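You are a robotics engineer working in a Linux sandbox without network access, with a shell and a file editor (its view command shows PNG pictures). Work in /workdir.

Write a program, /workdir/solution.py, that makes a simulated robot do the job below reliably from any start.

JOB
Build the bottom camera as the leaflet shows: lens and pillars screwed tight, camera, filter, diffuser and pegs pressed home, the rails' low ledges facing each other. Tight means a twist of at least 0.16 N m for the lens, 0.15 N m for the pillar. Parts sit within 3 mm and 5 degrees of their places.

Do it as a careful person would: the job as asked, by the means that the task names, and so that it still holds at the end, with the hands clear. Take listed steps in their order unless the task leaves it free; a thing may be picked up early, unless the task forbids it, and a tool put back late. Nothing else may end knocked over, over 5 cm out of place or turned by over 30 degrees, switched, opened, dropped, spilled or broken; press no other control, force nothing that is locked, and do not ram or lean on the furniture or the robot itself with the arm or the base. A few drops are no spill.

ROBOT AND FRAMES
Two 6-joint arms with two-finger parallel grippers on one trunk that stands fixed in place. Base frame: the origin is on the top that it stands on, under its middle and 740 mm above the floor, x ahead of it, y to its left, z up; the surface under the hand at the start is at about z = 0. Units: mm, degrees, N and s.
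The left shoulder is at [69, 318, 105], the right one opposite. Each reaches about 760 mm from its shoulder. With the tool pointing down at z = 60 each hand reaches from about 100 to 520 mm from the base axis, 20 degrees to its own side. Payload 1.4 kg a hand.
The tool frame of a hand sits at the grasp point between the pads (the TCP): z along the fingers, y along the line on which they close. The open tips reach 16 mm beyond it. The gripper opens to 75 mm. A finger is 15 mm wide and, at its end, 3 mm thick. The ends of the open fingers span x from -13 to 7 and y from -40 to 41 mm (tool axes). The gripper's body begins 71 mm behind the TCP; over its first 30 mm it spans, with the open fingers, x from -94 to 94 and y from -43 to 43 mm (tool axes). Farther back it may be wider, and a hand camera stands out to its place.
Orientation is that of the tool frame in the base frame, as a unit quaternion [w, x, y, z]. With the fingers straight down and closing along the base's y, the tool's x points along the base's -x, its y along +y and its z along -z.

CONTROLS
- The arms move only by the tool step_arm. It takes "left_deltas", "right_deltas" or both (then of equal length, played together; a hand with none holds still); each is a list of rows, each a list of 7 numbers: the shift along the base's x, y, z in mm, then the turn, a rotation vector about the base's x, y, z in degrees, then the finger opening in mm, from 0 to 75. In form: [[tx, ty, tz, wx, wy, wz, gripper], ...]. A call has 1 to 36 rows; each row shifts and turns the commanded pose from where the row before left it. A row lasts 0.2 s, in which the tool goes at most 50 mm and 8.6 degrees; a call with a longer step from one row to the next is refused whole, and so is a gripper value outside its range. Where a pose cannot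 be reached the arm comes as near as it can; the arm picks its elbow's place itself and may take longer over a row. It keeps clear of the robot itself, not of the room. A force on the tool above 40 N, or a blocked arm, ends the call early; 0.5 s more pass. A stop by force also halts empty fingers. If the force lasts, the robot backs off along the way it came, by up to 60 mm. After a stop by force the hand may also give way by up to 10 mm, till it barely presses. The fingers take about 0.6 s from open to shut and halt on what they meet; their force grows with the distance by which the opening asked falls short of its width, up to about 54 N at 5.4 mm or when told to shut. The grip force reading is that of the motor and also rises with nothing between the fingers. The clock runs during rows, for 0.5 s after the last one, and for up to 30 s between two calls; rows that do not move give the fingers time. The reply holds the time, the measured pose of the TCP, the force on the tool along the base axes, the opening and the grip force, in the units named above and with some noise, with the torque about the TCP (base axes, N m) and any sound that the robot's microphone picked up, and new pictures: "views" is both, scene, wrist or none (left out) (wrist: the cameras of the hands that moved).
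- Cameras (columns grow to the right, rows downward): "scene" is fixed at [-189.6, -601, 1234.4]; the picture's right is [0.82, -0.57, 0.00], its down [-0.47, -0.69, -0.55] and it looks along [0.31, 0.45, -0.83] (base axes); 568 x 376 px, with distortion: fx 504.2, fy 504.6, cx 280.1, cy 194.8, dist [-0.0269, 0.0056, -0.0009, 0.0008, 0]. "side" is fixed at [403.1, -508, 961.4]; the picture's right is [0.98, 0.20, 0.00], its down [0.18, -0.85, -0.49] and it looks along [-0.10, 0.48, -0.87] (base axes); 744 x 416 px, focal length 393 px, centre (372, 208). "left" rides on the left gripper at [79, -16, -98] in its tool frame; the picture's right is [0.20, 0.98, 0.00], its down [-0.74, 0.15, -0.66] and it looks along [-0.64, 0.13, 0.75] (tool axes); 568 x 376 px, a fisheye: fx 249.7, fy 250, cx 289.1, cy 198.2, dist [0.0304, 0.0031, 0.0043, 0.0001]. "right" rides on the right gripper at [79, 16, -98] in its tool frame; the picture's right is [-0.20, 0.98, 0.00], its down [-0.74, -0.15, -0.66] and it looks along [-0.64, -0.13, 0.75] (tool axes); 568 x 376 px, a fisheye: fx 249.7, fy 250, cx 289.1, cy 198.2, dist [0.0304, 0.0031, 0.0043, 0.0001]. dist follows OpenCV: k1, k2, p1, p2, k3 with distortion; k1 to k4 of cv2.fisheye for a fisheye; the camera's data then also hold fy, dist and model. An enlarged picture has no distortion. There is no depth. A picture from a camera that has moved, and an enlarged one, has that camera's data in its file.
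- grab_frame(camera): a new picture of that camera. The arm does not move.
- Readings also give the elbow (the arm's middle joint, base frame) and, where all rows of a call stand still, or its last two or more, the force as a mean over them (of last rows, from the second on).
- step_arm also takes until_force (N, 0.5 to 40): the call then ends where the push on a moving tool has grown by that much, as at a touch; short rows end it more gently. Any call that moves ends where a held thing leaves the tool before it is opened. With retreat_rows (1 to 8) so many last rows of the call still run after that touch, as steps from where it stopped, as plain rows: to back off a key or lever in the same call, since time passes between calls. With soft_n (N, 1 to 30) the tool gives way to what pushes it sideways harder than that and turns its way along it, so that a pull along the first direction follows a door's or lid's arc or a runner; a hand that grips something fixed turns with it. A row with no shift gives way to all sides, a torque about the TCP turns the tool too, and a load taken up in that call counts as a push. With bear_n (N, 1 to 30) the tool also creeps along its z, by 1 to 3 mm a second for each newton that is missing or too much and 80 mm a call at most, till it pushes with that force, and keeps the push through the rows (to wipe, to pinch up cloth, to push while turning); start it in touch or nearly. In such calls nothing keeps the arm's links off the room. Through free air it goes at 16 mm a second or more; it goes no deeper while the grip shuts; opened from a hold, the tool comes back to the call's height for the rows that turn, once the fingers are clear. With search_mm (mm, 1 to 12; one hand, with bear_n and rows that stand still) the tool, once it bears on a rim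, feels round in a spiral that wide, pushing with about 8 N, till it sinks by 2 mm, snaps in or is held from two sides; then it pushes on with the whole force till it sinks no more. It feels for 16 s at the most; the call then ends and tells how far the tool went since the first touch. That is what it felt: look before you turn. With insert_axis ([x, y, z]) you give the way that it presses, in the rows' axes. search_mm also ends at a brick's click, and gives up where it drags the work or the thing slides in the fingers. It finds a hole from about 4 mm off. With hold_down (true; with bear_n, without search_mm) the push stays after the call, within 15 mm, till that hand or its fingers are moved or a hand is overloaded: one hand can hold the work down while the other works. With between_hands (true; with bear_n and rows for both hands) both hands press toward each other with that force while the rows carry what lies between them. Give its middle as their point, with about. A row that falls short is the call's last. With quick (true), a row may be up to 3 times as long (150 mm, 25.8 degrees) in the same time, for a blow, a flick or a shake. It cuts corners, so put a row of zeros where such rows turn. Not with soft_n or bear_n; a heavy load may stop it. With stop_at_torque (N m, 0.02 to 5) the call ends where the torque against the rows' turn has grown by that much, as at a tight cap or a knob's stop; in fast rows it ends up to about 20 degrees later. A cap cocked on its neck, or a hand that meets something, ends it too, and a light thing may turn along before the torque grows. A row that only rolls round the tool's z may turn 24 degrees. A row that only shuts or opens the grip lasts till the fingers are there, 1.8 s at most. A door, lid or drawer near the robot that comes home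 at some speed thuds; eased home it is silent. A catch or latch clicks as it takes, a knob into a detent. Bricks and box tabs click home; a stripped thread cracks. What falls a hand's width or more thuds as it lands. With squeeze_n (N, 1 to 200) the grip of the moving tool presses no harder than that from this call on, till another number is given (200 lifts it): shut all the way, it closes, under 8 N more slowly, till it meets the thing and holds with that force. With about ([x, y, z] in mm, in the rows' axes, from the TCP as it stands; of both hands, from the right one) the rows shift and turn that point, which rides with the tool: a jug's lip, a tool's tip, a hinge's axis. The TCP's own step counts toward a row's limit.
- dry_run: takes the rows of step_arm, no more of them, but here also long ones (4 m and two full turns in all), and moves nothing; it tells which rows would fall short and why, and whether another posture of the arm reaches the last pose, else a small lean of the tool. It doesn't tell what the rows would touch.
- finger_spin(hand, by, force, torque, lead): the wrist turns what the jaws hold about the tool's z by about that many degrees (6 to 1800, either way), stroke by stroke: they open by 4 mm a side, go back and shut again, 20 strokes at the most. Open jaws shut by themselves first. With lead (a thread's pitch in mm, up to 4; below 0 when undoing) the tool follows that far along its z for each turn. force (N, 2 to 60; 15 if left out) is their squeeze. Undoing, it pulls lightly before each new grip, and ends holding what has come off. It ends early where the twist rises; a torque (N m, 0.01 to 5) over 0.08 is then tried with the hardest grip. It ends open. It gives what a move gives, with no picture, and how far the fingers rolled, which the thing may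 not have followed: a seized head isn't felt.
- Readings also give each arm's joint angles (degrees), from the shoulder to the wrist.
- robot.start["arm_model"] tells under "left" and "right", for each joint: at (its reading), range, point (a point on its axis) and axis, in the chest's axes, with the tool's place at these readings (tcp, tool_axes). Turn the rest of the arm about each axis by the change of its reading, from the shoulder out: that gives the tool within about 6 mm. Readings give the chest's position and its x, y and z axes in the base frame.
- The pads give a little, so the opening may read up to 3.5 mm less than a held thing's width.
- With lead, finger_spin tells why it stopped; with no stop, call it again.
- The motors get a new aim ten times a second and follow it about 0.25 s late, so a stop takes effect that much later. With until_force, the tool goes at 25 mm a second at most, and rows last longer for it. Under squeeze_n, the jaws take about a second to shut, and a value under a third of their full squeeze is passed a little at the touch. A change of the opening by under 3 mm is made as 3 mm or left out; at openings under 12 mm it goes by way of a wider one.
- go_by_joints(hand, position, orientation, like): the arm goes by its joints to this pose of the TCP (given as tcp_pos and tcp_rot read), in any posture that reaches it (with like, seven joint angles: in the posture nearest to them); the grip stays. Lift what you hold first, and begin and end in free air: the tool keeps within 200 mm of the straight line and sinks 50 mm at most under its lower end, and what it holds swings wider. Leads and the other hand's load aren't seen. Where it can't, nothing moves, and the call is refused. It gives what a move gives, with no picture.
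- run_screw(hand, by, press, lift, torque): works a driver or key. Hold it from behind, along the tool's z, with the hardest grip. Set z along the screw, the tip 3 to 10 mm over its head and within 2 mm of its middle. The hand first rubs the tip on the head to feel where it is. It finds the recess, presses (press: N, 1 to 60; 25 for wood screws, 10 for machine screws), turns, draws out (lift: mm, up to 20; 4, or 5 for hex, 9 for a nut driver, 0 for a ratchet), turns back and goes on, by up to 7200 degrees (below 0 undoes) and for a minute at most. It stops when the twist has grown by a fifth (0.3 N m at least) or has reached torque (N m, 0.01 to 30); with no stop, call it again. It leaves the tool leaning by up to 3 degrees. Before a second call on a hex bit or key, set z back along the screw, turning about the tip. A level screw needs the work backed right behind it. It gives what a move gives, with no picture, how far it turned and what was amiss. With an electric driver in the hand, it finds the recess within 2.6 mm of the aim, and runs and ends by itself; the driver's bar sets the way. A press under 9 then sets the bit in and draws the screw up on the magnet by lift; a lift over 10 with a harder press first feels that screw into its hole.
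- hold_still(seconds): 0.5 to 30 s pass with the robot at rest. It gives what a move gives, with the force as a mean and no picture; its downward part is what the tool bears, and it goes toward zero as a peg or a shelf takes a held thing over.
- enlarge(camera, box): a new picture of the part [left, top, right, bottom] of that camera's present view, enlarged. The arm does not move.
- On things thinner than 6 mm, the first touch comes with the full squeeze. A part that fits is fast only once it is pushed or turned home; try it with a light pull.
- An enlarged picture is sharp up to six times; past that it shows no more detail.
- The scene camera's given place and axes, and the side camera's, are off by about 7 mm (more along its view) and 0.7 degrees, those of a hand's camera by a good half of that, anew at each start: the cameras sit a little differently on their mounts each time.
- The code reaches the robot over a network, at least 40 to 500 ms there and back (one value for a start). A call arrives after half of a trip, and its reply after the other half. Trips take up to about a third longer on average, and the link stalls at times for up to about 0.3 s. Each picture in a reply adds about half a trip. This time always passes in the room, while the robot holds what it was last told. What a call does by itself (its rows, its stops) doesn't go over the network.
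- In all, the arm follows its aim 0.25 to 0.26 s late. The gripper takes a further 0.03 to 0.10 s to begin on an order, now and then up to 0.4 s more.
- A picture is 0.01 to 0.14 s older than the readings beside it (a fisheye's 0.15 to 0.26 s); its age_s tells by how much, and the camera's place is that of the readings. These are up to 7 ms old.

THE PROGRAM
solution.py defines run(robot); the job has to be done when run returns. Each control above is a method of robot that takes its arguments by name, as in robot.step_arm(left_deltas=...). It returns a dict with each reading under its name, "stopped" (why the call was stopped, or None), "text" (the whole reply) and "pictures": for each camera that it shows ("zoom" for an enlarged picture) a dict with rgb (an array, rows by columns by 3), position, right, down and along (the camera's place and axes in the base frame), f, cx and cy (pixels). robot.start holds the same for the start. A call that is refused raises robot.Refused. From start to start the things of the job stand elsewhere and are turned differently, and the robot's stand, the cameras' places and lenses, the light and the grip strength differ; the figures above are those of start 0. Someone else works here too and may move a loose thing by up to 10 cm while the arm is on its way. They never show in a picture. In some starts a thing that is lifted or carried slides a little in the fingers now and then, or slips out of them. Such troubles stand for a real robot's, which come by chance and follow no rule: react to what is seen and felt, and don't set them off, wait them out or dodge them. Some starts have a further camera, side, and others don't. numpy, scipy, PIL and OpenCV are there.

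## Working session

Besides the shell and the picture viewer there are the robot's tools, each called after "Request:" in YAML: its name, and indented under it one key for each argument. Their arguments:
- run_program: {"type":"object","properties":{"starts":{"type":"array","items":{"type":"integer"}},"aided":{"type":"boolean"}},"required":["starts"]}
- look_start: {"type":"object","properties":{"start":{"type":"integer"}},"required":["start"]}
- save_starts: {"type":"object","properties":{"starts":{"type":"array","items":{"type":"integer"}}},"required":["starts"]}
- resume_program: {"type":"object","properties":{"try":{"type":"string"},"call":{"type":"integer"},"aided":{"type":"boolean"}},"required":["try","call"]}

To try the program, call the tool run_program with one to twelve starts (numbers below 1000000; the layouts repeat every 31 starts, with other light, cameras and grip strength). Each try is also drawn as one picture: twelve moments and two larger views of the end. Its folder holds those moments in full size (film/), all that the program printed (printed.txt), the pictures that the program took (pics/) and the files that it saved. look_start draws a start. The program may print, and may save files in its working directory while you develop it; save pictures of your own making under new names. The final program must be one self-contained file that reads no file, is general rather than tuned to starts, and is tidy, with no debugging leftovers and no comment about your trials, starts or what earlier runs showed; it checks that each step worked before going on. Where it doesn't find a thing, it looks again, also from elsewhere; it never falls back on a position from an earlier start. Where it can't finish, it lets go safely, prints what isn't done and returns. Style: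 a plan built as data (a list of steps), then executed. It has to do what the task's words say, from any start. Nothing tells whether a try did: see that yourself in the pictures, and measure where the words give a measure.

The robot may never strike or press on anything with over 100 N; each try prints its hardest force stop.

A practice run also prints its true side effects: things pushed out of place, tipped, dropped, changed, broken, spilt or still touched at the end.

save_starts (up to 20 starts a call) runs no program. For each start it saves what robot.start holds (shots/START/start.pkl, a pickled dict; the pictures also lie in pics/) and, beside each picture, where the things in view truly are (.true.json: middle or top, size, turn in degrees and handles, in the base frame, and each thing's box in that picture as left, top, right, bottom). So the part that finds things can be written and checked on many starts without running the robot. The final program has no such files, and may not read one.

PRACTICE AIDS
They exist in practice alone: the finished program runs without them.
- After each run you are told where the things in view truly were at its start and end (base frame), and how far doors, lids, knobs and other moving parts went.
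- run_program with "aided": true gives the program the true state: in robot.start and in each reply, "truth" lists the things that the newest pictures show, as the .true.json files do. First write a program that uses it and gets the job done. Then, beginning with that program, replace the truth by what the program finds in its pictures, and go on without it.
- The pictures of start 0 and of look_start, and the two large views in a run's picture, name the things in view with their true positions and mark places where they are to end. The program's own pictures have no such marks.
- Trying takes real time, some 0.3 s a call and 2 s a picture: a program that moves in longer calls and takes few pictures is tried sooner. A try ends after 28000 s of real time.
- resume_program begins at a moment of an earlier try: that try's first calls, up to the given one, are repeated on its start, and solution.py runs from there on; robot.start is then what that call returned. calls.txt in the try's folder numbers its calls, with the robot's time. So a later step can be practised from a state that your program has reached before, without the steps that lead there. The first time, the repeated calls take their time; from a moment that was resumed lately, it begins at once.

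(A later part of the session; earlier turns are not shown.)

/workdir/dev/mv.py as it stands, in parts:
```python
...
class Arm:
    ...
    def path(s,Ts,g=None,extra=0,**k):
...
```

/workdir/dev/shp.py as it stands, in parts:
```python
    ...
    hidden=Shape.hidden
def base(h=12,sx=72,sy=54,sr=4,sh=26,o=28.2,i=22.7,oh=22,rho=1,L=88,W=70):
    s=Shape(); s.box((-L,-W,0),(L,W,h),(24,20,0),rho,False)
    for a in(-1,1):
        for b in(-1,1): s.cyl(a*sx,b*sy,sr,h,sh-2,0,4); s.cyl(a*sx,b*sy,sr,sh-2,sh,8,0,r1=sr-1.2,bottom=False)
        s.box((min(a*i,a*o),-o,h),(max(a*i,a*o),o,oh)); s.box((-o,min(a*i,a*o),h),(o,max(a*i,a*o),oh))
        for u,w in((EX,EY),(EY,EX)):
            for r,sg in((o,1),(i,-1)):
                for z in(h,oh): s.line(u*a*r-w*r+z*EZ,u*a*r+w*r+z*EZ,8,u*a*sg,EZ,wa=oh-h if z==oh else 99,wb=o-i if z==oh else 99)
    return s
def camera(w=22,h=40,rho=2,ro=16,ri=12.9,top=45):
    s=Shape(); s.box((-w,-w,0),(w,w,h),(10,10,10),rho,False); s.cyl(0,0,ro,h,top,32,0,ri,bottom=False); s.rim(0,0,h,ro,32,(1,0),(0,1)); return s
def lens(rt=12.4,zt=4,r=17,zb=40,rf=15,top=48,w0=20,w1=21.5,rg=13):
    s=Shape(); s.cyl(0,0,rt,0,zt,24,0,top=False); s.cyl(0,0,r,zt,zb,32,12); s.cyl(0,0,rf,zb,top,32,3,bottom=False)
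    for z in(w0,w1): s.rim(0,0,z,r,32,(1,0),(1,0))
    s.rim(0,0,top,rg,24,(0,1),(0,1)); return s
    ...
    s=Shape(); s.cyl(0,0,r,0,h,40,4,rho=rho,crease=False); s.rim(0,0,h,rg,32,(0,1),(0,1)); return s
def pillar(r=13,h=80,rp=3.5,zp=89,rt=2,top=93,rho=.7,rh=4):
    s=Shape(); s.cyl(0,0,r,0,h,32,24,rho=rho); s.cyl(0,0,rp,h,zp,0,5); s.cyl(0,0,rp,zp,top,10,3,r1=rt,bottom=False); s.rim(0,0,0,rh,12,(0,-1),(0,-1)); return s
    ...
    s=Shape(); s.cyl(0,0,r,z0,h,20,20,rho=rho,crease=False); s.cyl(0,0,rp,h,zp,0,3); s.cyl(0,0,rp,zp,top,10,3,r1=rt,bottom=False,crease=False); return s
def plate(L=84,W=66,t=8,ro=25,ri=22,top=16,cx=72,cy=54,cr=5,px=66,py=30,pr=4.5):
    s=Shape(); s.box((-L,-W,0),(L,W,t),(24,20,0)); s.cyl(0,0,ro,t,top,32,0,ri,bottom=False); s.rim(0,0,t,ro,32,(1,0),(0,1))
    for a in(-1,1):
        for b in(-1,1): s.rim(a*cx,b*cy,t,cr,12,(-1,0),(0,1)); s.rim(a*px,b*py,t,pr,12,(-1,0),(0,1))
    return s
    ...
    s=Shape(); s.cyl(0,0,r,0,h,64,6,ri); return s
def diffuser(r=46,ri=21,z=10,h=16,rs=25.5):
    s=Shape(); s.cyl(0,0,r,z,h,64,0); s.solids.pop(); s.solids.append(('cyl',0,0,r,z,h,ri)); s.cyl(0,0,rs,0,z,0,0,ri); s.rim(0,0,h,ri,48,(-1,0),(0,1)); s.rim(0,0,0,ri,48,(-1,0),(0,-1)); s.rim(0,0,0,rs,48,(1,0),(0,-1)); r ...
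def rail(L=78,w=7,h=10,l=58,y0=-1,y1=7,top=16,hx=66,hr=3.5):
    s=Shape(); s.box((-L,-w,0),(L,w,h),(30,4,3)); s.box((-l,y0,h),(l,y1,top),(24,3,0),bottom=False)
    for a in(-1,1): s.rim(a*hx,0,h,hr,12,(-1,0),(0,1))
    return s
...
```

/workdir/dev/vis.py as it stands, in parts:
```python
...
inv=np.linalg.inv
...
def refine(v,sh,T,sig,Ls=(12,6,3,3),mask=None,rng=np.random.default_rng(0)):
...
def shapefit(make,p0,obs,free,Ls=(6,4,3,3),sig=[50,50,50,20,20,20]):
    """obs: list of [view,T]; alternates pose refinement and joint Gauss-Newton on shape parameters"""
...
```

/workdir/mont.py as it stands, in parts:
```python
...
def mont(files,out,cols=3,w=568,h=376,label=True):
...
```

```bash
cd /workdir; cat solution.py; cat dev/cal2.py dev/cal3.py dev/calan.py; cat mont.py lay.py; ls /tmp/*.pkl /tmp/*.py; ls runs/006_start0 | head; cat shots/0/*.true.json | head -c 3000
```

```text
import sys; sys.path.insert(0,'/workdir/dev')
from mv import *
def run(robot):
    R=Log(robot); rng=np.random.default_rng(2)
    TT=robot.start['truth']
    arms={h:Arm(R,h) for h in ('left','right')}
    for h,a in arms.items():
        sg=1 if h=='left' else -1
        a.park=pose([200,sg*450,220],down(sg*45,30)); a.jmove(a.park)
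    seen=set()
    for t in TT:
        if t['name'] in seen: continue
        seen.add(t['name']); B=np.array(t['centre']); rad=np.linalg.norm(t['size'])/2*1.1+12
        a=min(arms.values(),key=lambda a:np.linalg.norm(a.K.base-B[:2]))
        n=0;tries=0;dirs=[]
        while n<7 and tries<30000:
            tries+=1
            P=np.r_[B[:2]+rng.uniform(-200,200,2),rng.uniform(75,200)]
            T=pose(P,down(rng.uniform(-180,180),rng.uniform(-40,45),rng.uniform(-30,30)))
            uv=a.fish(B,T)[0]; c=(T@a.cam)[:3,3]; dist=np.linalg.norm(c-B)
            if not(200<uv[0]<370 and 90<uv[1]<190 and 120<dist<260 and c[2]>110): continue
            if not(120<P[0]<(420 if P[1]>-100 else 520)) or a.K.margin(T)<3 or np.hypot(*(P[:2]-a.K.base))<150: continue
            if P[2]<110 and P[1]>250 and P[0]>330: continue
            Wp=T@np.r_[a.K.Wt,1]
            if Wp[0]>(440 if P[1]>-100 else 520) or Wp[0]<100: continue
            if any((c-B)@d/dist>.95 for d in dirs) and tries<20000: continue
            qa,qb=a.K.ik(a.C),a.K.ik(T)
            mid=[a.K.fk(qa+(qb-qa)*t) for t in np.linspace(0,1,12)]
            if min(min(m[2,3],(m@a.cam)[2,3]-20) for m in mid)<74 or max(m[0,3] for m in mid if 1)>(440 if P[1]>-100 else 530): continue
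            dirs.append((c-B)/dist)
            r=a.jmove(T,extra=1); R.rec.append(('part',{'hand':a.h},t,0)); a.zoom(B,rad); n+=1
            if t['name']=='camera base':
                X=B+np.array([-54,72,0]); a.zoom(X,30)
        a.jmove(a.park)
    a,b=arms['left'],arms['right']
    for g in (75,50,25,10,0):
        for x in (a,b):
            x.path([x.C],g=g,extra=5); R.rec.append(('fingers',{'hand':x.h},R.last,0)); R.enlarge(camera=x.h,box=[170,100,410,300])
    a.jmove(pose([230,150,200],down(-60,45)),g=75)
    for g in (75,25):
      for yaw in (0,45,90,135,180):
        T=pose([280,-50,130],down(yaw-40+0,0))
        if b.K.margin(T)<1: continue
        b.jmove(T,g=g,extra=4); R.rec.append(('other',{'hand':'right'},R.last,0)); a.zoom((b.M@np.array([-20,0,-70,1]))[:3],150)
    R.save()
import sys; sys.path.insert(0,'/workdir/dev'); sys.path.insert(0,'/workdir')
from vis import *
data=pickle.load(open('/tmp/cal.pkl','rb'))
def grav(K,q):
    F=K.frames(q); cs=[(K.P[1]+K.P[2])/2,(K.P[2]+K.P[3])/2,K.P[3]+[0,0,-30],xf(K.T0,K.Wt),xf(K.T0,np.array([-44,0,-90.]))]; ms=[1.2,1.0,.45,.4,.75]
    t=np.zeros(6)
    for j in range(6):
        a=F[j][:3,:3]@K.A[j]; o=xf(F[j],K.P[j])
        for l,(c,m) in enumerate(zip(cs,ms),1):
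            if l>=j: t[j]+=a@np.cross(xf(F[l],c)-o,[0,0,-9.81*m])/1000
    return t
def vec(E): return np.r_[E[:3,3],vr(E[:3,:3])]
def skew(p): return np.array([[0,-p[2],p[1]],[p[2],0,-p[0]],[-p[1],p[0],0]])
def Ad(T):
    R=T[:3,:3]; return np.block([[R,skew(T[:3,3])@R*np.pi/180],[np.zeros((3,3)),R]])
feat={'o':(lambda x:np.ones(6),4),'g':(lambda x:x['g'],.5),'b':(lambda x:np.tanh(x['g']/.05),.5),'d':(lambda x:x['dq'],.5),'D':(lambda x:np.sign(x['dq']),.5),'s':(lambda x:np.radians(x['q']),2),'c':(lambda x:np.cos(np.radians(x['q'])),1),'n':(lambda x:np.sin(np.radians(x['q'])),1)}
for key,(K,D) in data.items():
    cam0=inv(D[0]['M'])@D[0]['cam']
    for x in D: x['g']=grav(K,x['q']); x['L']=np.linalg.cholesky(inv(inv(x['H'])*4+np.diag([.2,.2,.2,.05,.05,.05])**2)).T
    print(key)
    for use in('o','og','od','os','ogbd','ogbds'):
        p=np.zeros(12+6*len(use)); sig=np.r_[[3]*3,[.5]*3,.5,.5,.3,.05,.05,.5,np.repeat([feat[u][1] for u in use],6)]
        for it in range(12):
            A=np.diag(1/sig**2); b=-p/sig**2; es=[];cost=0
            for x in D:
                Fm=np.hstack([np.diag(feat[u][0](x)) for u in use]); q=x['q']+Fm@p[12:]
                M=K.fk(q); C=M@step(cam0,p[:6]); B=step(x['B'],p[6:12]); e=vec(inv(x['T'])@inv(C)@B)
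                Jq=K.jac(q); Jq=np.r_[M[:3,:3].T@Jq[:3],M[:3,:3].T@Jq[3:]]
                J=x['L']@np.hstack([-Ad(inv(B)@C),np.eye(6),-Ad(inv(B)@M)@Jq@Fm]); r=x['L']@e
                w=1/(1+r@r/(12 if it>3 else 1000)); A+=w*J.T@J; b-=w*J.T@r; es.append(e); cost+=np.log1p(r@r/12)
            p+=np.linalg.solve(A,b)
        print(' ',use.ljust(6),round(cost,1),'mad',np.median(np.abs(es),0)*1.48,*(['cam',p[:6],'o',p[12:18]] if len(use)==1 else [p[18:]] if len(use)==2 else ['\n      ',p[18:]] if len(use)==4 else []))
import sys; sys.path.insert(0,'/workdir/dev'); sys.path.insert(0,'/workdir')
from vis import *
allobs=pickle.load(open('/tmp/obs.pkl','rb'))
class V2(View):
    def px(s,X):
        x=X[...,:2]/np.maximum(X[...,2:],1e-3); I=s.I
        r=np.linalg.norm(x,axis=-1,keepdims=True)+1e-9; th=np.arctan(r); u=x/r*th
        u=u*(1+I[0]/100+I[3]/100*th**2)*[1,1+I[4]/100]+I[1:3]/250
        t=np.linalg.norm(u,axis=-1,keepdims=True); x=u/t*np.tan(np.minimum(t,1.5))
        return x*s.f+s.c
p0=dict(h=11.5,sx=72,sy=54,sr=3.5,sh=25,o=28.2,i=22.7,oh=21.5)
data={}
for d,(st,obs) in allobs.items():
    for h in('left','right'):
        I=np.zeros(5); O=[]; p=dict(p0); free=list(p)
        for o in obs:
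            if o[3]==h and o[2]>.45: v=V2(o[0].p); v.I=I; O.append([v,o[1],o])
        for L in(5,4,4,3,3,3):
            sh=base_shape(**p); shs=[base_shape(**{**p,k:p[k]+.01}) for k in free]; A=np.eye(5+len(free))*.1; b=np.zeros(5+len(free)); qs=[]
            for o in O:
                v=o[0]; T,q,info=refine(v,sh,o[1],[50,50,50,20,20,20],(L,)); o[1]=T; qs.append(q); o[3:]=[q,info[4]]
                i,y,n,inl,_=info; eye=inv(T)[:3,3]; P=sh.edges(eye)[0][i]; X=xf(T,P); uv=v.px(X); r=((y-uv)*n).sum(1)
                w=1/(1+(r/(L/3))**2)**2; J=jac(v,T,P,uv,n); Jp=[]
                for k in range(5):
                    I[k]+=.01; Jp.append(((v.px(X)-uv)*n).sum(1)/.01); I[k]-=.01
                Jp=np.stack(Jp+[((v.px(xf(T,s.edges(eye)[0][i]))-uv)*n).sum(1)/.01 for s in shs],1)
                Hi=inv(J.T@(J*w[:,None])); Jr=Jp-J@(Hi@(J.T@(Jp*w[:,None]))); A+=Jr.T@(Jr*w[:,None]); b+=Jr.T@(w*r)
            dd=np.linalg.solve(A,b)
            if L==3 and np.abs(dd).max()<.02: break
            I+=dd[:5]
            for k,x in zip(free,dd[5:]): p[k]+=x
        print(d,h,'q',np.mean(qs).round(2),'I',I,np.sqrt(np.diag(inv(A)))[:5]*.5,{k:round(float(x),2) for k,x in p.items()})
        K=Kin(st['arm_model'][h],np.array([0,0,105.])); D=[]
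        for v,T,o,q,H in O:
            T,q,info=refine(v,base_shape(**p),T,[50,50,50,20,20,20],(3,3))
            M=tcp(o[4],h); D.append(dict(T=T,H=info[4],q=K.ik(M),M=M,dq=K.ik(o[5])-K.ik(M),cam=o[0].T,B=o[6]))
        data[d,h]=(K,D)
pickle.dump(data,open('/tmp/cal.pkl','wb'))
import sys; sys.path.insert(0,'/workdir/dev'); sys.path.insert(0,'/workdir')
from vis import *
allobs=pickle.load(open('/tmp/obs.pkl','rb'))
sh=base_shape(h=11.5,sx=72,sy=54,sr=3.5,sh=25,o=28.2,i=22.7,oh=21.5)
data={}
for d,(st,obs) in allobs.items():
    for h in('left','right'):
        K=Kin(st['arm_model'][h],np.array([0,0,105.])); D=[]
        for o in obs:
            if o[3]!=h: continue
            T,q,info=refine(o[0],sh,o[1],[20,20,20,6,6,6],(4,3,3))
            if q<.5: continue
            M=tcp(o[4],h); D.append(dict(T=T,H=info[4],q=K.ik(M),M=M,dq=K.ik(o[5])-K.ik(M),cam=o[0].T,B=o[6],f=o[4][h+'_force']))
        data[d,h]=(K,D)
        E=np.array([err(x['B']@inv(x['T']),x['cam']) for x in D]); print(d,h,len(D),E.mean(0),E.std(0))
pickle.dump(data,open('/tmp/cal.pkl','wb'))
import cv2,numpy as np,sys,glob
def mont(files,out,cols=3,w=568,h=376,label=True):
    ims=[]
    for f in files:
        im=cv2.imread(f) if isinstance(f,str) else f
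        s=min(w/im.shape[1],h/im.shape[0])
        im=cv2.resize(im,None,fx=s,fy=s,interpolation=cv2.INTER_AREA if s<1 else cv2.INTER_CUBIC)
        c=np.zeros((h,w,3),np.uint8); c[:im.shape[0],:im.shape[1]]=im[:h,:w]
        if label and isinstance(f,str): cv2.putText(c,f.split('/')[-1][:-4],(4,14),0,0.5,(0,255,255),1)
        ims.append(c)
    while len(ims)%cols: ims.append(np.zeros((h,w,3),np.uint8))
    cv2.imwrite(out,np.vstack([np.hstack(ims[r:r+cols]) for r in range(0,len(ims),cols)]))
if __name__=='__main__':
    cols,w,h=map(int,sys.argv[1].split(','))
    mont(sys.argv[2:],'pics/m.png',cols,w,h)
import json,glob,numpy as np,cv2,pickle
def things(s):
    out={}
    for f in glob.glob(f'shots/{s}/pics/*.true.json'):
        for t in json.load(open(f))['things']:
            out[(t['name'],tuple(t['centre']))]=t
    return list(out.values())
if __name__=='__main__':
    tiles=[]
    col={'camera base':(180,180,180),'carrier plate':(0,0,0),'ring light':(0,0,255),'board rail':(0,200,220),'camera':(255,0,0),'lens':(60,60,60),'lens filter':(0,120,255),'pillar':(150,100,150),'diffuser ring':(200,200,100),'brass peg':(0,150,150)}
    for s in range(16):
        im=np.full((330,560,3),255,np.uint8); k=0.4
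        P=lambda x,y:(int(300-y*k),int(290-x*k))
        for sy in (300,-300):
            cv2.circle(im,P(60,sy),int(520*k),(220,255,220),1); cv2.circle(im,P(60,sy),15,(0,200,0),2)
        T=things(s)
        for t in T:
            x,y,z=t['centre'];a=np.radians(t['yaw']);L,W,H=t['size']
            if t['tilt']>45: L=H
            u=np.array([np.cos(a),np.sin(a)]);v=np.array([-u[1],u[0]])
            pts=np.array([P(*(np.array([x,y])+i*L/2*u+j*W/2*v)) for i,j in((1,1),(1,-1),(-1,-1),(-1,1))])
            cv2.polylines(im,[pts],True,col.get(t['name'],(255,0,255)),2)
            cv2.line(im,P(x,y),P(*(np.array([x,y])+L/2*u)),(255,0,255),1)
        cv2.putText(im,f'{s} n={len(T)}',(5,20),0,0.6,(0,0,0),1)
        cv2.rectangle(im,(0,0),(559,329),(0,0,0),1)
        tiles.append(im)
        print(s,[(t['name'],t['centre'],t['yaw'],t['size']) for t in T if t['name'] in('camera base','carrier plate')], set((t['name'],tuple(t['size']),t['tilt']) for t in T)-set((t['name'],tuple(t['size']),t['tilt']) for t in things(0)))
    cv2.imwrite('pics/lay.png',np.vstack([np.hstack(tiles[r*4:r*4+4]) for r in range(4)]))
/tmp/cal.pkl
/tmp/ims.pkl
/tmp/obs.pkl
/tmp/obs6.pkl
/tmp/obs6b.pkl
/tmp/t.py
calls.txt
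film
film.png
log.txt
pics
printed.txt
rec.pkl
solution.pycat: 'shots/0/*.true.json': No such file or directory
```

View /workdir/start0/pics/000_side.png

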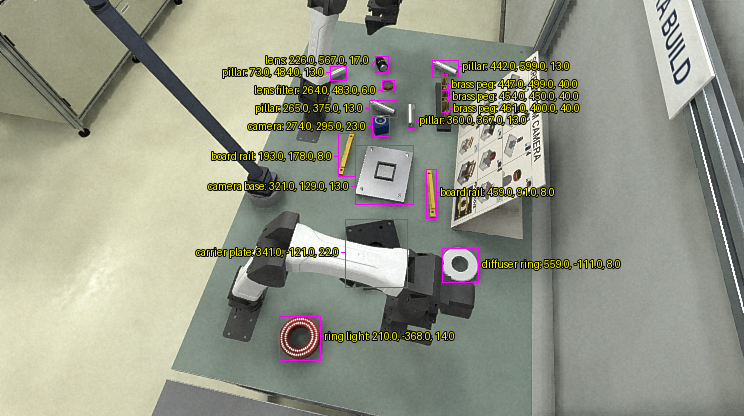

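View /workdir/pics/lay.png

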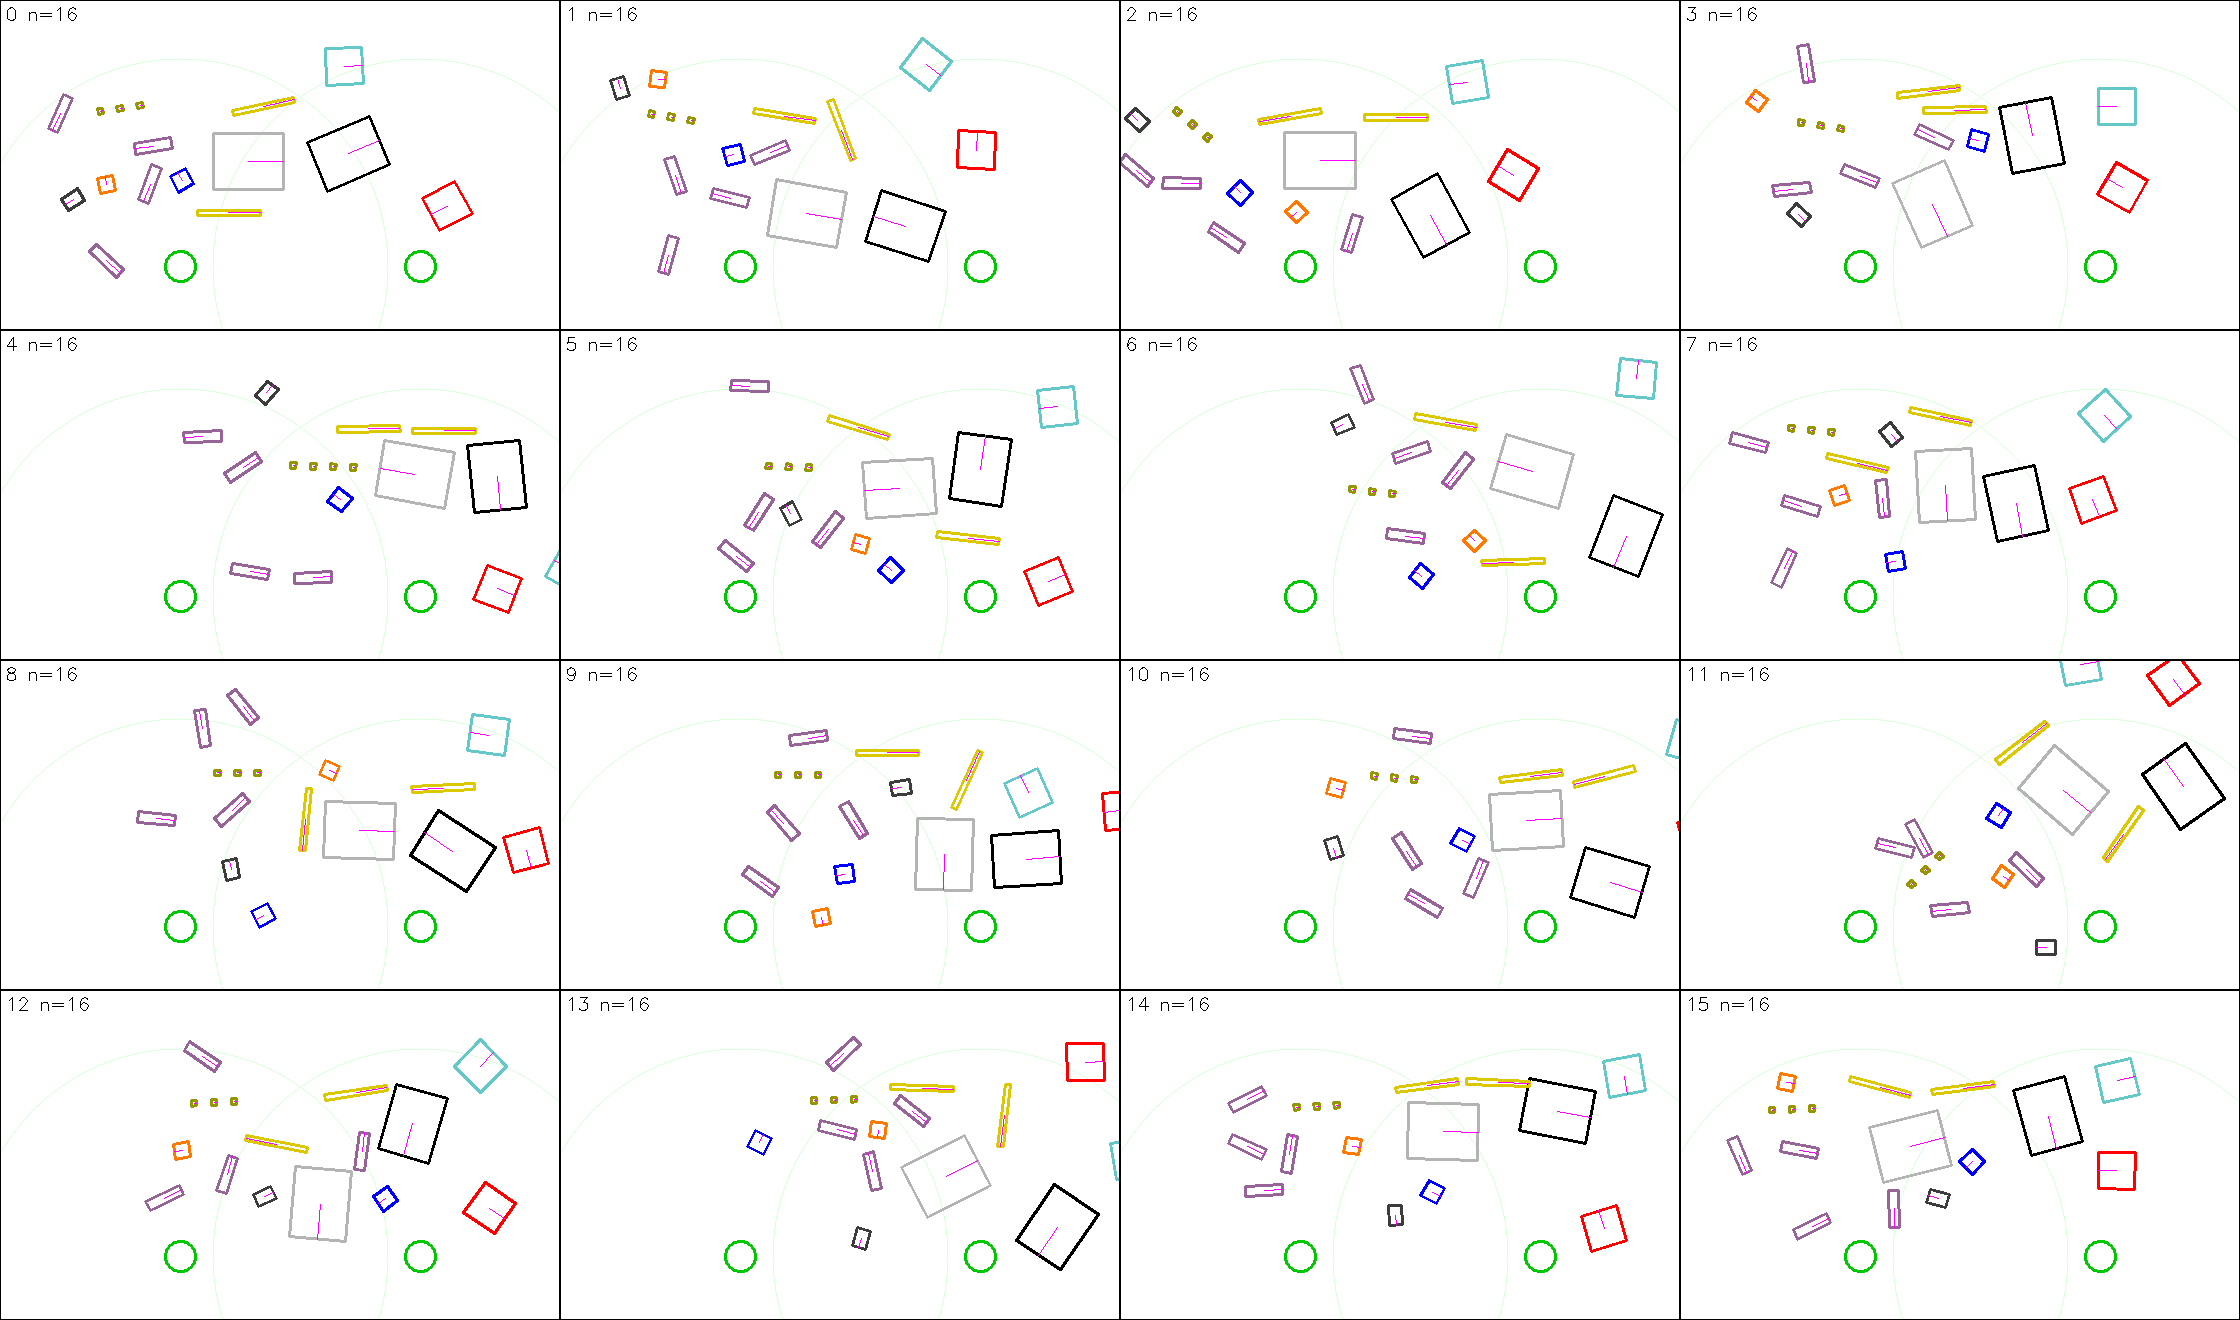

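```bash
cd /workdir; ls pics; cat > /tmp/t.py <<'E'
import pickle,sys; sys.path.insert(0,'/workdir/dev'); sys.path.insert(0,'/workdir')
from mv import *; from mont import mont
st,rec=pickle.load(open('runs/006_start0/rec.pkl','rb'))
ims=[];oth=[]
for i,r in enumerate(rec):
    if r[0]=='fingers': ims.append(rec[i+1][2]['pictures']['zoom']['rgb'][:,:,::-1].copy())
    if r[0]=='other': oth.append(rec[i+1][2]['pictures']['zoom']['rgb'][:,:,::-1].copy())
print(len(ims),len(oth),ims[0].shape)
mont(ims[0::2][:5:2]+oth[:3],'pics/m.png',3,500,450)
print(st['text'][:200]); print(st.keys()); print(st['truth'][0])
E
python /tmp/t.py; ls shots/0/pics; cat shots/0/pics/*left.true.json | head -c 1500
```

```text
lay.png
m.png
m0.png
m1.png
10 10 (568, 568, 3)
t: 0.0
left_tcp_pos: [185.5, 628.8, 112.0]
left_tcp_rot: [-0.006, -0.01, 1.0, -0.002]
left_force: [0.3, 0.0, -0.3]
left_wrist_torque: [-0.02, -0.02, 0.02]
left_grip_width: 75.0
left_grasp_force: 0.1
l
dict_keys(['stopped', 'text', 't', 'left_tcp_pos', 'left_tcp_rot', 'left_force', 'left_wrist_torque', 'left_grip_width', 'left_grasp_force', 'left_joint angles', 'left_elbow', 'right_tcp_pos', 'right_tcp_rot', 'right_force', 'right_wrist_torque', 'right_grip_width', 'right_grasp_force', 'right_joint angles', 'right_elbow', 'chest position', 'chest axes', 'truth', 'pictures', 'arm_model'])
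{'name': 'camera base', 'centre': [321.0, 129.0, 13.0], 'size': [176.0, 140.0, 26.0], 'yaw': -90.0, 'tilt': 0, 'foot_top_z': [0.0, 26.0]}
000_left.json
000_left.png
000_left.true.json
000_right.json
000_right.png
000_right.true.json
000_scene.json
000_scene.png
000_scene.true.json
000_side.json
000_side.png
000_side.true.json
{"time_s": 0.0, "things": [{"name": "camera base", "centre": [321.0, 129.0, 13.0], "size": [176.0, 140.0, 26.0], "yaw": -90.0, "tilt": 0, "foot_top_z": [0.0, 26.0], "box": [-9, 146, 28, 214]}, {"name": "carrier plate", "centre": [341.0, -121.0, 22.0], "size": [168.0, 132.0, 16.0], "yaw": -67.0, "tilt": 0, "foot_top_z": [14.0, 30.0]}, {"name": "ring light", "centre": [210.0, -368.0, 14.0], "size": [92.0, 92.0, 28.0], "yaw": 118.0, "tilt": 0, "foot_top_z": [0.0, 28.0]}, {"name": "board rail", "centre": [193.0, 178.0, 8.0], "size": [156.0, 14.0, 16.0], "yaw": -90.0, "tilt": 0, "foot_top_z": [0.0, 16.0]}, {"name": "board rail", "centre": [459.0, 91.0, 8.0], "size": [156.0, 14.0, 16.0], "yaw": -78.0, "tilt": 0, "foot_top_z": [0.0, 16.0], "box": [-9, 218, 26, 235]}, {"name": "camera", "centre": [274.0, 295.0, 23.0], "size": [44.0, 44.0, 45.0], "yaw": 29.0, "tilt": 0, "foot_top_z": [0.0, 45.0], "box": [-7, 137, 42, 193]}, {"name": "lens", "centre": [226.0, 567.0, 17.0], "size": [34.0, 34.0, 48.0], "yaw": 123.0, "tilt": 90, "foot_top_z": [0.0, 34.0], "box": [166, 125, 224, 174]}, {"name": "lens filter", "centre": [264.0, 483.0, 6.0], "size": [38.0, 38.0, 12.0], "yaw": 12.0, "tilt": 0, "foot_top_z": [0.0, 12.0], "box": [111, 147, 147, 183]}, {"name": "pillar", "centre": [265.0, 375.0, 13.0], "size": [26.0, 26.0, 93.0], "yaw": 160.0, "tilt": 90, "foot_top_z": [0.0, 26.0], "box": [41, 128, 73, 196]}, {"name": "pillar", "centre": [360.0, 367.0, 13.0], "size": [26.0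, 26.0, 93.0], "yaw": 9
```

View /workdir/pics/m.png

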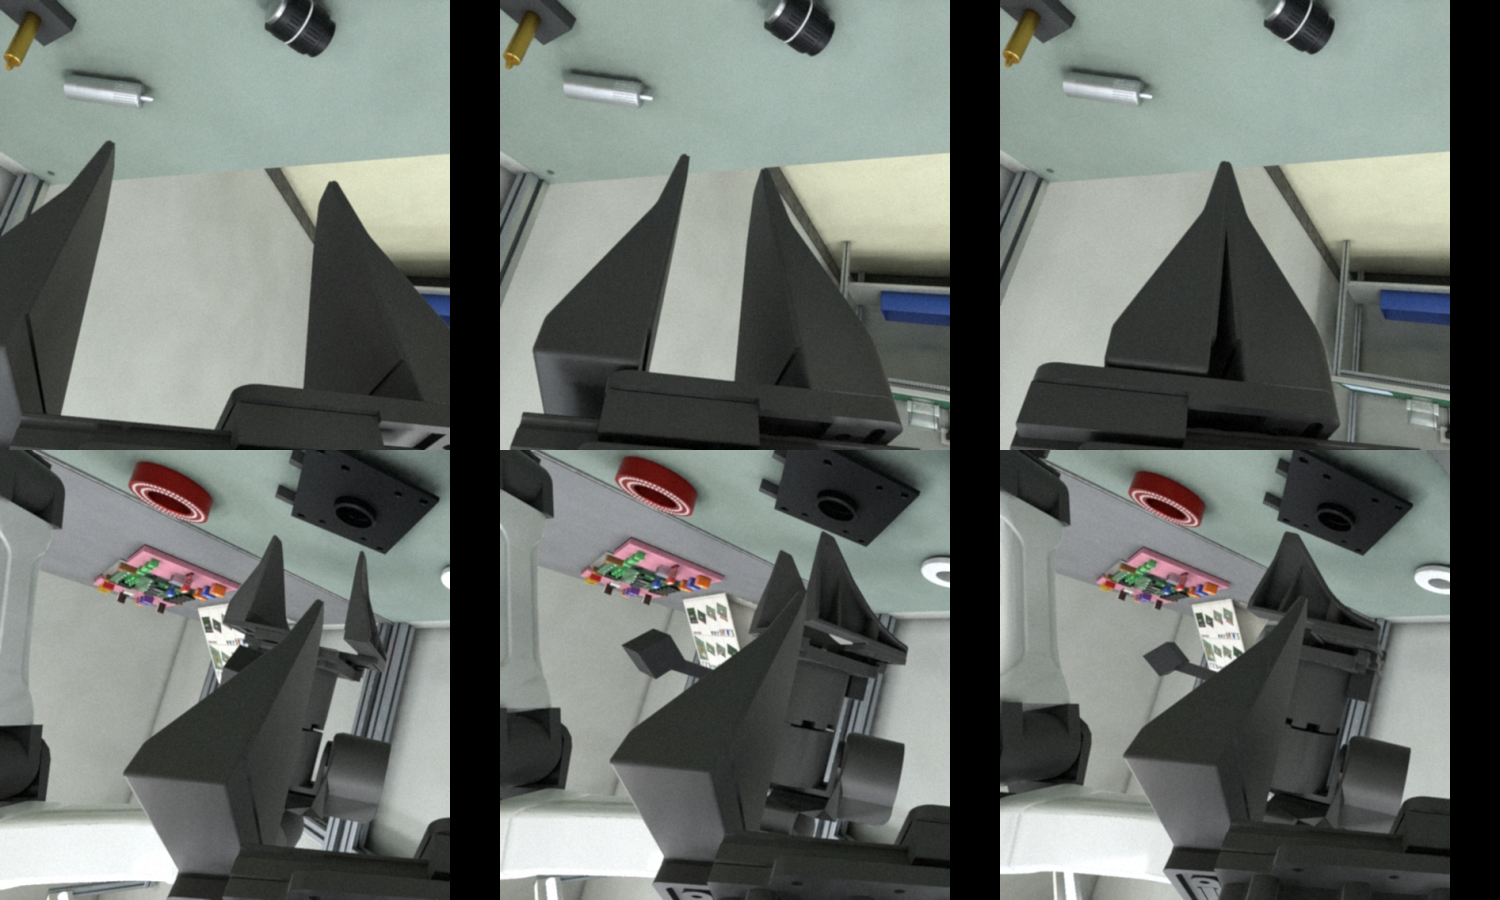

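```bash
cd /workdir; export OMP_NUM_THREADS=1 OPENBLAS_NUM_THREADS=1; cat > /tmp/t.py <<'E'
import pickle,sys; sys.path.insert(0,'/workdir/dev'); sys.path.insert(0,'/workdir')
from shp import *
obs,PAR=pickle.load(open('/tmp/obs6b.pkl','rb'))
for k,v in PAR.items(): print(k,{a:round(float(b),2) for a,b in v.items()})
print(type(obs), len(obs))
o=obs[0] if isinstance(obs,list) else list(obs.values())[0]
print([type(x) for x in o] if not isinstance(o,dict) else o.keys())
if isinstance(obs,dict): print(obs.keys(), [type(x) for x in o[0]], o[0].keys() if isinstance(o[0],dict) else '')
a=pickle.load(open('/tmp/obs.pkl','rb'))
for d,(st,ob) in a.items(): print(d,len(ob),[type(x) for x in ob[0]], st['arm_model']['left'])
E
python /tmp/t.py; cat runs/005_start0/solution.py
```

```text
camera base {'h': 14.13, 'sx': 72.46, 'sy': 54.51, 'sr': 3.98, 'sh': 26.14, 'o': 28.25, 'i': 22.65, 'oh': 23.24, 'rho': 1.0, 'L': 88.0, 'W': 69.72}
camera {'w': 22.0, 'h': 39.67, 'rho': 1.92, 'ro': 16.76, 'ri': 12.93, 'top': 44.25}
lens {'rt': 11.53, 'zt': 4.09, 'r': 17.0, 'zb': 40.1, 'rf': 14.73, 'top': 48.0, 'w0': 20.81, 'w1': 22.07, 'rg': 11.97}
lens filter {'r': 19.0, 'h': 12.89, 'rg': 14.93, 'rho': 1.4}
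pillar {'r': 13.0, 'h': 79.32, 'rp': 3.64, 'zp': 89.94, 'rt': 2.26, 'top': 92.99, 'rho': 0.7, 'rh': 2.98}
brass peg {'r': 7.0, 'z0': 6.88, 'h': 57.98, 'rp': 3.02, 'zp': 63.64, 'rt': 1.63, 'top': 67.0, 'rho': 0.6}
carrier plate {'L': 84.0, 'W': 65.84, 't': 5.1, 'ro': 24.84, 'ri': 21.31, 'top': 16.0, 'cx': 71.97, 'cy': 53.93, 'cr': 4.57, 'px': 64.25, 'py': 28.34, 'pr': 4.41}
ring light {'r': 46.0, 'ri': 26.18, 'h': 28.13}
diffuser ring {'r': 46.0, 'ri': 21.56, 'z': 7.84, 'h': 16.0, 'rs': 25.5}
board rail {'L': 78.0, 'w': 7.09, 'h': 9.47, 'l': 55.9, 'y0': -2.55, 'y1': 7.0, 'top': 15.45, 'hx': 63.91, 'hr': 3.4}
<class 'list'> 70
[<class 'vis.View'>, <class 'numpy.ndarray'>, <class 'float'>, <class 'str'>, <class 'dict'>, <class 'numpy.ndarray'>]
005_start0 90 [<class 'vis.View'>, <class 'numpy.ndarray'>, <class 'float'>, <class 'str'>, <class 'dict'>, <class 'numpy.ndarray'>, <class 'numpy.ndarray'>] {'at': [-62.55, 22.32, 0.0, 80.9, 77.26, 90.54, -61.41], 'range': [[-148.0, 173.0], [-88.0, 118.0], [0.0, 0.0], [2.0, 175.0], [-88.0, 88.0], [2.0, 178.0], [-118.0, 118.0]], 'point': [[60.0, 300.0, -40.9], [69.2, 317.7, 0.0], [69.2, 317.7, 0.0], [115.5, 406.7, 244.3], [231.8, 630.5, 246.7], [249.7, 665.0, 172.3], [231.0, 629.9, 137.4]], 'axis': [[0.0, 0.0, -1.0], [-0.8874, 0.461, 0.0], [0.0, 0.0, 0.0], [-0.8874, 0.461, 0.0], [-0.8874, 0.461, 0.0], [0.461, 0.8874, -0.0083], [0.0121, 0.003, 0.9999]], 'slides': [False, False, False, False, False, False, False], 'tcp': [185.4, 628.6, 6.9], 'tool_axes': [[-0.9997, -0.0197, 0.0122], [-0.0198, 0.9998, -0.0028], [-0.0121, -0.003, -0.9999]]}
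005_start7 90 [<class 'vis.View'>, <class 'numpy.ndarray'>, <class 'float'>, <class 'str'>, <class 'dict'>, <class 'numpy.ndarray'>, <class 'numpy.ndarray'>] {'at': [-51.11, 3.67, 0.0, 102.12, 74.9, 90.52, -50.54], 'range': [[-148.0, 173.0], [-88.0, 118.0], [0.0, 0.0], [2.0, 175.0], [-88.0, 88.0], [2.0, 178.0], [-118.0, 118.0]], 'point': [[60.0, 300.0, -40.9], [72.6, 315.6, 0.0], [72.6, 315.6, 0.0], [83.2, 328.7, 263.5], [241.4, 524.9, 254.6], [265.7, 555.0, 180.1], [240.3, 524.1, 145.3]], 'axis': [[0.0, 0.0, -1.0], [-0.7784, 0.6278, 0.0], [0.0, 0.0, 0.0], [-0.7784, 0.6278, 0.0], [-0.7784, 0.6278, 0.0], [0.6278, 0.7783, -0.0119], [0.0145, 0.0036, 0.9999]], 'slides': [False, False, False, False, False, False, False], 'tcp': [194.5, 523.2, 15.0], 'tool_axes': [[-0.9998, -0.0098, 0.0146], [-0.0099, 0.9999, -0.0035], [-0.0145, -0.0036, -0.9999]]}
import sys; sys.path.insert(0,'/workdir/dev')
from mv import *
def run(robot):
    R=Log(robot); rng=np.random.default_rng(1)
    B=np.array([t['centre'] for t in robot.start['truth'] if t['name']=='camera base'][0])
    arms={h:Arm(R,h) for h in ('left','right')}
    for h,a in arms.items():
        sg=1 if h=='left' else -1
        a.park=pose([200,sg*450,220],down(sg*45,30)); a.jmove(a.park)
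        r=R.go_by_joints(hand=h,position=list(map(float,a.park[:3,3])),orientation=list(map(float,np.roll(Rot.from_matrix(a.park[:3,:3]).as_quat(),1))))
        R.p('gbj',err(a.M,a.park),r['stopped'])
    for h,a in arms.items():
        n=0;tries=0
        while n<45 and tries<200000:
            tries+=1
            q=rng.uniform(a.K.lim[:,0]+4,a.K.lim[:,1]-4)
            P=np.r_[B[:2]+rng.uniform(-260,260,2),rng.uniform(70,260)]
            T=pose(P,down(rng.uniform(-180,180),rng.uniform(-40,45),rng.uniform(-30,30)))
            if not(150<P[0]<400) or a.K.margin(T)<3: continue
            if np.hypot(*(P[:2]-a.K.base))<150 or P[2]<(90 if np.hypot(*(P-B)[:2])<130 else 125): continue
            Wp=T@np.r_[a.K.Wt,1]
            if Wp[0]>430 or Wp[0]<130 or sg*0: continue
            uv=a.fish(B,T)[0]; dist=np.linalg.norm((T@a.cam)[:3,3]-B)
            if not(180<uv[0]<390 and 90<uv[1]<190 and 170<dist<400): continue
            qa,qb=a.K.ik(a.C),a.K.ik(T)
            mid=[a.K.fk(qa+(qb-qa)*t) for t in np.linspace(0,1,12)]
            if min(min(m[2,3],(m@a.cam)[2,3]-20) for m in mid)<89 or max(m[0,3] for m in mid)>420: continue
            r=a.jmove(T,views='wrist',extra=1); a.zoom(B,150); n+=1
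            R.rec.append(('cmd',{'hand':h},{'C':a.C.copy()},0))
            R.p(h,n,a.q-a.K.ik(a.C),a.q,r[h+'_force'])
            if n%8==0:
                for c in ('scene','side'): fixzoom(R,c,a.M@np.array([-20,0,-70,1])[:,None].ravel()[:4] if 0 else (a.M@np.array([-20,0,-70,1]))[:3],3.5)
        a.lmove(pose(a.C[:3,3],a.C[:3,:3])); a.jmove(a.park)
    R.save()
```

```bash
cd /workdir; export OMP_NUM_THREADS=1 OPENBLAS_NUM_THREADS=1
python - <<'E'
import re
s=open('dev/shp.py').read()
s=s.replace("def base(h=12,sx=72,sy=54,sr=4,sh=26,o=28.2,i=22.7,oh=22,","def base(h=14,sx=72,sy=54,sr=4,sh=26,o=28.25,i=22.65,oh=23,")
s=s.replace("rho=2,ro=16,ri=12.9,top=45","rho=2,ro=17,ri=12.9,top=45")
s=s.replace("rt=12.4,zt=4,r=17,zb=40,rf=15,top=48,w0=20,w1=21.5,rg=13","rt=12,zt=4,r=17,zb=40,rf=14.8,top=48,w0=20.8,w1=22.1,rg=12")
s=s.replace("rp=3.5,zp=89,rt=2,top=93,rho=.7,rh=4","rp=3.6,zp=90,rt=2.2,top=93,rho=.7,rh=4")
s=s.replace("t=8,ro=25,ri=22,top=16,cx=72,cy=54,cr=5,px=66,py=30,pr=4.5","t=5.5,ro=25,ri=21.3,top=16,cx=72,cy=54,cr=4.6,px=64,py=28,pr=4.4")
s=s.replace("h=10,l=58,y0=-1,y1=7,top=16,hx=66,hr=3.5","h=10,l=56,y0=-2.5,y1=7,top=16,hx=64,hr=3.4")
s=s.replace("r=46,ri=21,z=10","r=46,ri=21.5,z=8")
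open('dev/shp.py','w').write(s)
E
cat > dev/cal4.py <<'E'
import sys; sys.path.insert(0,'/workdir/dev'); sys.path.insert(0,'/workdir')
from shp import *
allobs=pickle.load(open('/tmp/obs.pkl','rb'))
data={}
for d,(st,obs) in allobs.items():
    O=[[o[0],o[1]] for o in obs if o[2]>.4]
    p0=dict(h=14,sx=72,sy=54,sr=4,sh=26,o=28.25,i=22.65,oh=23,rho=1,L=88,W=70)
    if '-f' in sys.argv:
        p,sd=shapefit(base,p0,O[::2],['h','sx','sy','sh','o','i','oh','W'],Ls=(6,4,3))
        print({k:round(float(v),2) for k,v in p.items()})
    sh=base()
    for h in('left','right'):
        K=Kin(st['arm_model'][h],np.array([0,0,105.])); D=[];qs=[]
        for o in obs:
            if o[3]!=h: continue
            T,q,info=refine(o[0],sh,o[1],[20,20,20,6,6,6],(8,6,4,3,3)); qs.append(q)
            if q<.5: continue
            M=tcp(o[4],h); D.append(dict(T=T,H=info[4],q=K.ik(M),M=M,dq=K.ik(o[5])-K.ik(M),cam=o[0].T,B=o[6],f=o[4][h+'_force']))
        data[d,h]=(K,D)
        E=np.array([err(x['B']@inv(x['T']),x['cam']) for x in D]); print(d,h,len(D),np.mean(qs).round(2),E.mean(0),E.std(0))
pickle.dump(data,open('/tmp/cal.pkl','wb'))
E
python dev/cal4.py -f; python dev/cal2.py
```

```text
{'h': 12.68, 'sx': 72.51, 'sy': 54.4, 'sr': 4.0, 'sh': 24.87, 'o': 28.22, 'i': 22.68, 'oh': 22.15, 'rho': 1.0, 'L': 88.0, 'W': 69.94}
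005_start0 left 44 0.73 [-15.19  -0.67   8.8   -1.91  -3.97  -1.46] [5.99 5.84 6.07 1.77 1.75 0.47]
005_start0 right 44 0.73 [ 2.55  1.95 -6.38 -2.11 -0.7   0.2 ] [3.45 3.21 4.7  0.33 0.48 0.42]
{'h': 12.49, 'sx': 72.52, 'sy': 54.37, 'sr': 4.0, 'sh': 24.61, 'o': 28.19, 'i': 22.65, 'oh': 21.94, 'rho': 1.0, 'L': 88.0, 'W': 69.86}
005_start7 left 44 0.74 [-12.04  -5.01   2.12  -2.42  -4.19   0.03] [6.02 5.07 4.82 1.48 0.99 0.3 ]
005_start7 right 45 0.73 [-11.11   6.51   1.77   0.86  -1.42  -4.08] [5.36 6.73 3.35 1.7  0.96 0.42]
('005_start0', 'left')
  o      72.2 mad [1.09 1.45 1.98 0.35 0.46 0.27] cam [  0.76   4.08 -13.28  -0.6   -0.27  -0.23] o [ 1.15 -0.77  1.18 -4.61 -1.32 -2.24]
  og     71.1 mad [1.38 1.77 1.7  0.59 0.3  0.29] [ 0.    0.17 -0.33  0.51  1.71  0.  ]
  od     70.5 mad [1.17 1.5  2.11 0.37 0.45 0.2 ] [-0.19  0.13 -0.01  0.09 -0.14 -0.13]
  os     68.9 mad [0.92 1.57 1.19 0.38 0.43 0.67] [ 1.03  2.29  0.82  0.7  -0.33 -0.17]
  ogbd   70.1 mad [1.29 1.7  1.63 0.55 0.34 0.23] 
       [ 0.    0.18 -0.3   0.5   1.1   0.    0.   -0.03  0.05  0.06  0.15  0.01 -0.12 -0.01 -0.01  0.06 -0.04 -0.12]
  ogbds  62.2 mad [0.89 1.16 1.26 0.55 0.58 0.63]
('005_start0', 'right')
  o      60.1 mad [1.02 1.22 0.9  0.64 0.55 0.25] cam [-0.73  0.57  7.34  0.28  0.01  0.09] o [-0.19  0.23  0.54  0.34  0.9  -0.35]
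  og     58.5 mad [1.1  1.16 0.87 0.66 0.46 0.24] [ 0.   -0.    0.12 -0.09 -0.55  0.  ]
  od     48.4 mad [0.89 0.63 0.81 0.65 0.46 0.18] [-0.43 -0.02 -0.02 -0.03 -0.05 -0.1 ]
  os     52.9 mad [0.74 1.13 0.65 0.71 0.31 0.25] [ 0.22  0.56  0.64  0.35  0.35 -0.05]
  ogbd   46.3 mad [0.87 0.66 0.71 0.61 0.46 0.18] 
       [ 0.    0.    0.13 -0.11 -0.68  0.    0.    0.01 -0.01  0.03  0.09  0.   -0.43 -0.02 -0.   -0.01 -0.07 -0.09]
  ogbds  38.4 mad [0.73 0.68 0.58 0.61 0.36 0.19]
('005_start7', 'left')
  o      102.6 mad [2.47 1.54 2.76 0.74 0.44 0.44] cam [-0.87  5.04 -5.82 -0.31  0.51  0.52] o [ 1.48 -1.66  2.57 -6.18 -0.43 -0.15]
  og     87.6 mad [1.78 1.72 1.63 0.54 0.56 0.42] [ 0.    0.2  -0.37  0.03  1.64 -0.  ]
  od     98.2 mad [1.89 1.78 3.01 0.66 0.43 0.44] [ 0.04  0.23 -0.03  0.15 -0.07  0.14]
  os     78.2 mad [1.23 1.01 1.32 0.7  0.77 0.87] [1.34 2.94 0.91 1.27 0.16 0.05]
  ogbd   85.4 mad [2.27 1.54 1.7  0.57 0.75 0.46] 
       [ 0.    0.21 -0.42  0.08  0.78 -0.    0.    0.31  0.08  0.07  0.16 -0.03  0.03 -0.03  0.03  0.07 -0.03  0.26]
  ogbds  72.1 mad [1.05 0.96 1.45 0.8  0.82 0.87]
('005_start7', 'right')
  o      69.6 mad [1.13 1.17 1.22 0.36 0.29 0.31] cam [-0.5   0.97 -0.41 -0.93  0.03  0.16] o [ 1.37  0.34 -0.67 -1.01  2.26  4.22]
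  og     66.6 mad [1.15 1.35 1.01 0.39 0.28 0.31] [ 0.    0.09 -0.13 -0.13  0.18  0.  ]
  od     55.1 mad [1.12 0.81 1.19 0.34 0.21 0.18] [-0.29 -0.01  0.01  0.1   0.1   0.22]
  os     62.0 mad [0.79 1.17 0.84 0.45 0.38 0.4 ] [0.41 1.28 0.41 0.76 0.35 0.12]
  ogbd   56.1 mad [1.15 0.91 1.04 0.38 0.26 0.18] 
       [ 0.    0.07 -0.09 -0.    0.35  0.    0.   -0.01  0.01  0.43 -0.    0.01 -0.25 -0.02  0.    0.09  0.09  0.21]
  ogbds  49.2 mad [0.83 0.88 0.9  0.42 0.3  0.35]
```

```bash
cd /workdir; export OMP_NUM_THREADS=1 OPENBLAS_NUM_THREADS=1; cat > /tmp/t.py <<'E'
import pickle,sys; sys.path.insert(0,'/workdir/dev'); sys.path.insert(0,'/workdir')
from shp import *; from mont import mont
st,rec=pickle.load(open('runs/006_start0/rec.pkl','rb'))
ims=[]
for i,r in enumerate(rec):
    if r[0]=='part' and r[2]['name']=='camera base':
        ims.append([rec[i+k][2]['pictures']['zoom']['rgb'][:,:,::-1].copy() for k in (1,2)])
mont([ims[0][0],ims[2][0],ims[4][0],ims[0][1],ims[2][1],ims[4][1]],'pics/m.png',3,568,568)
E
python /tmp/t.py
```

```text
(no output)
```

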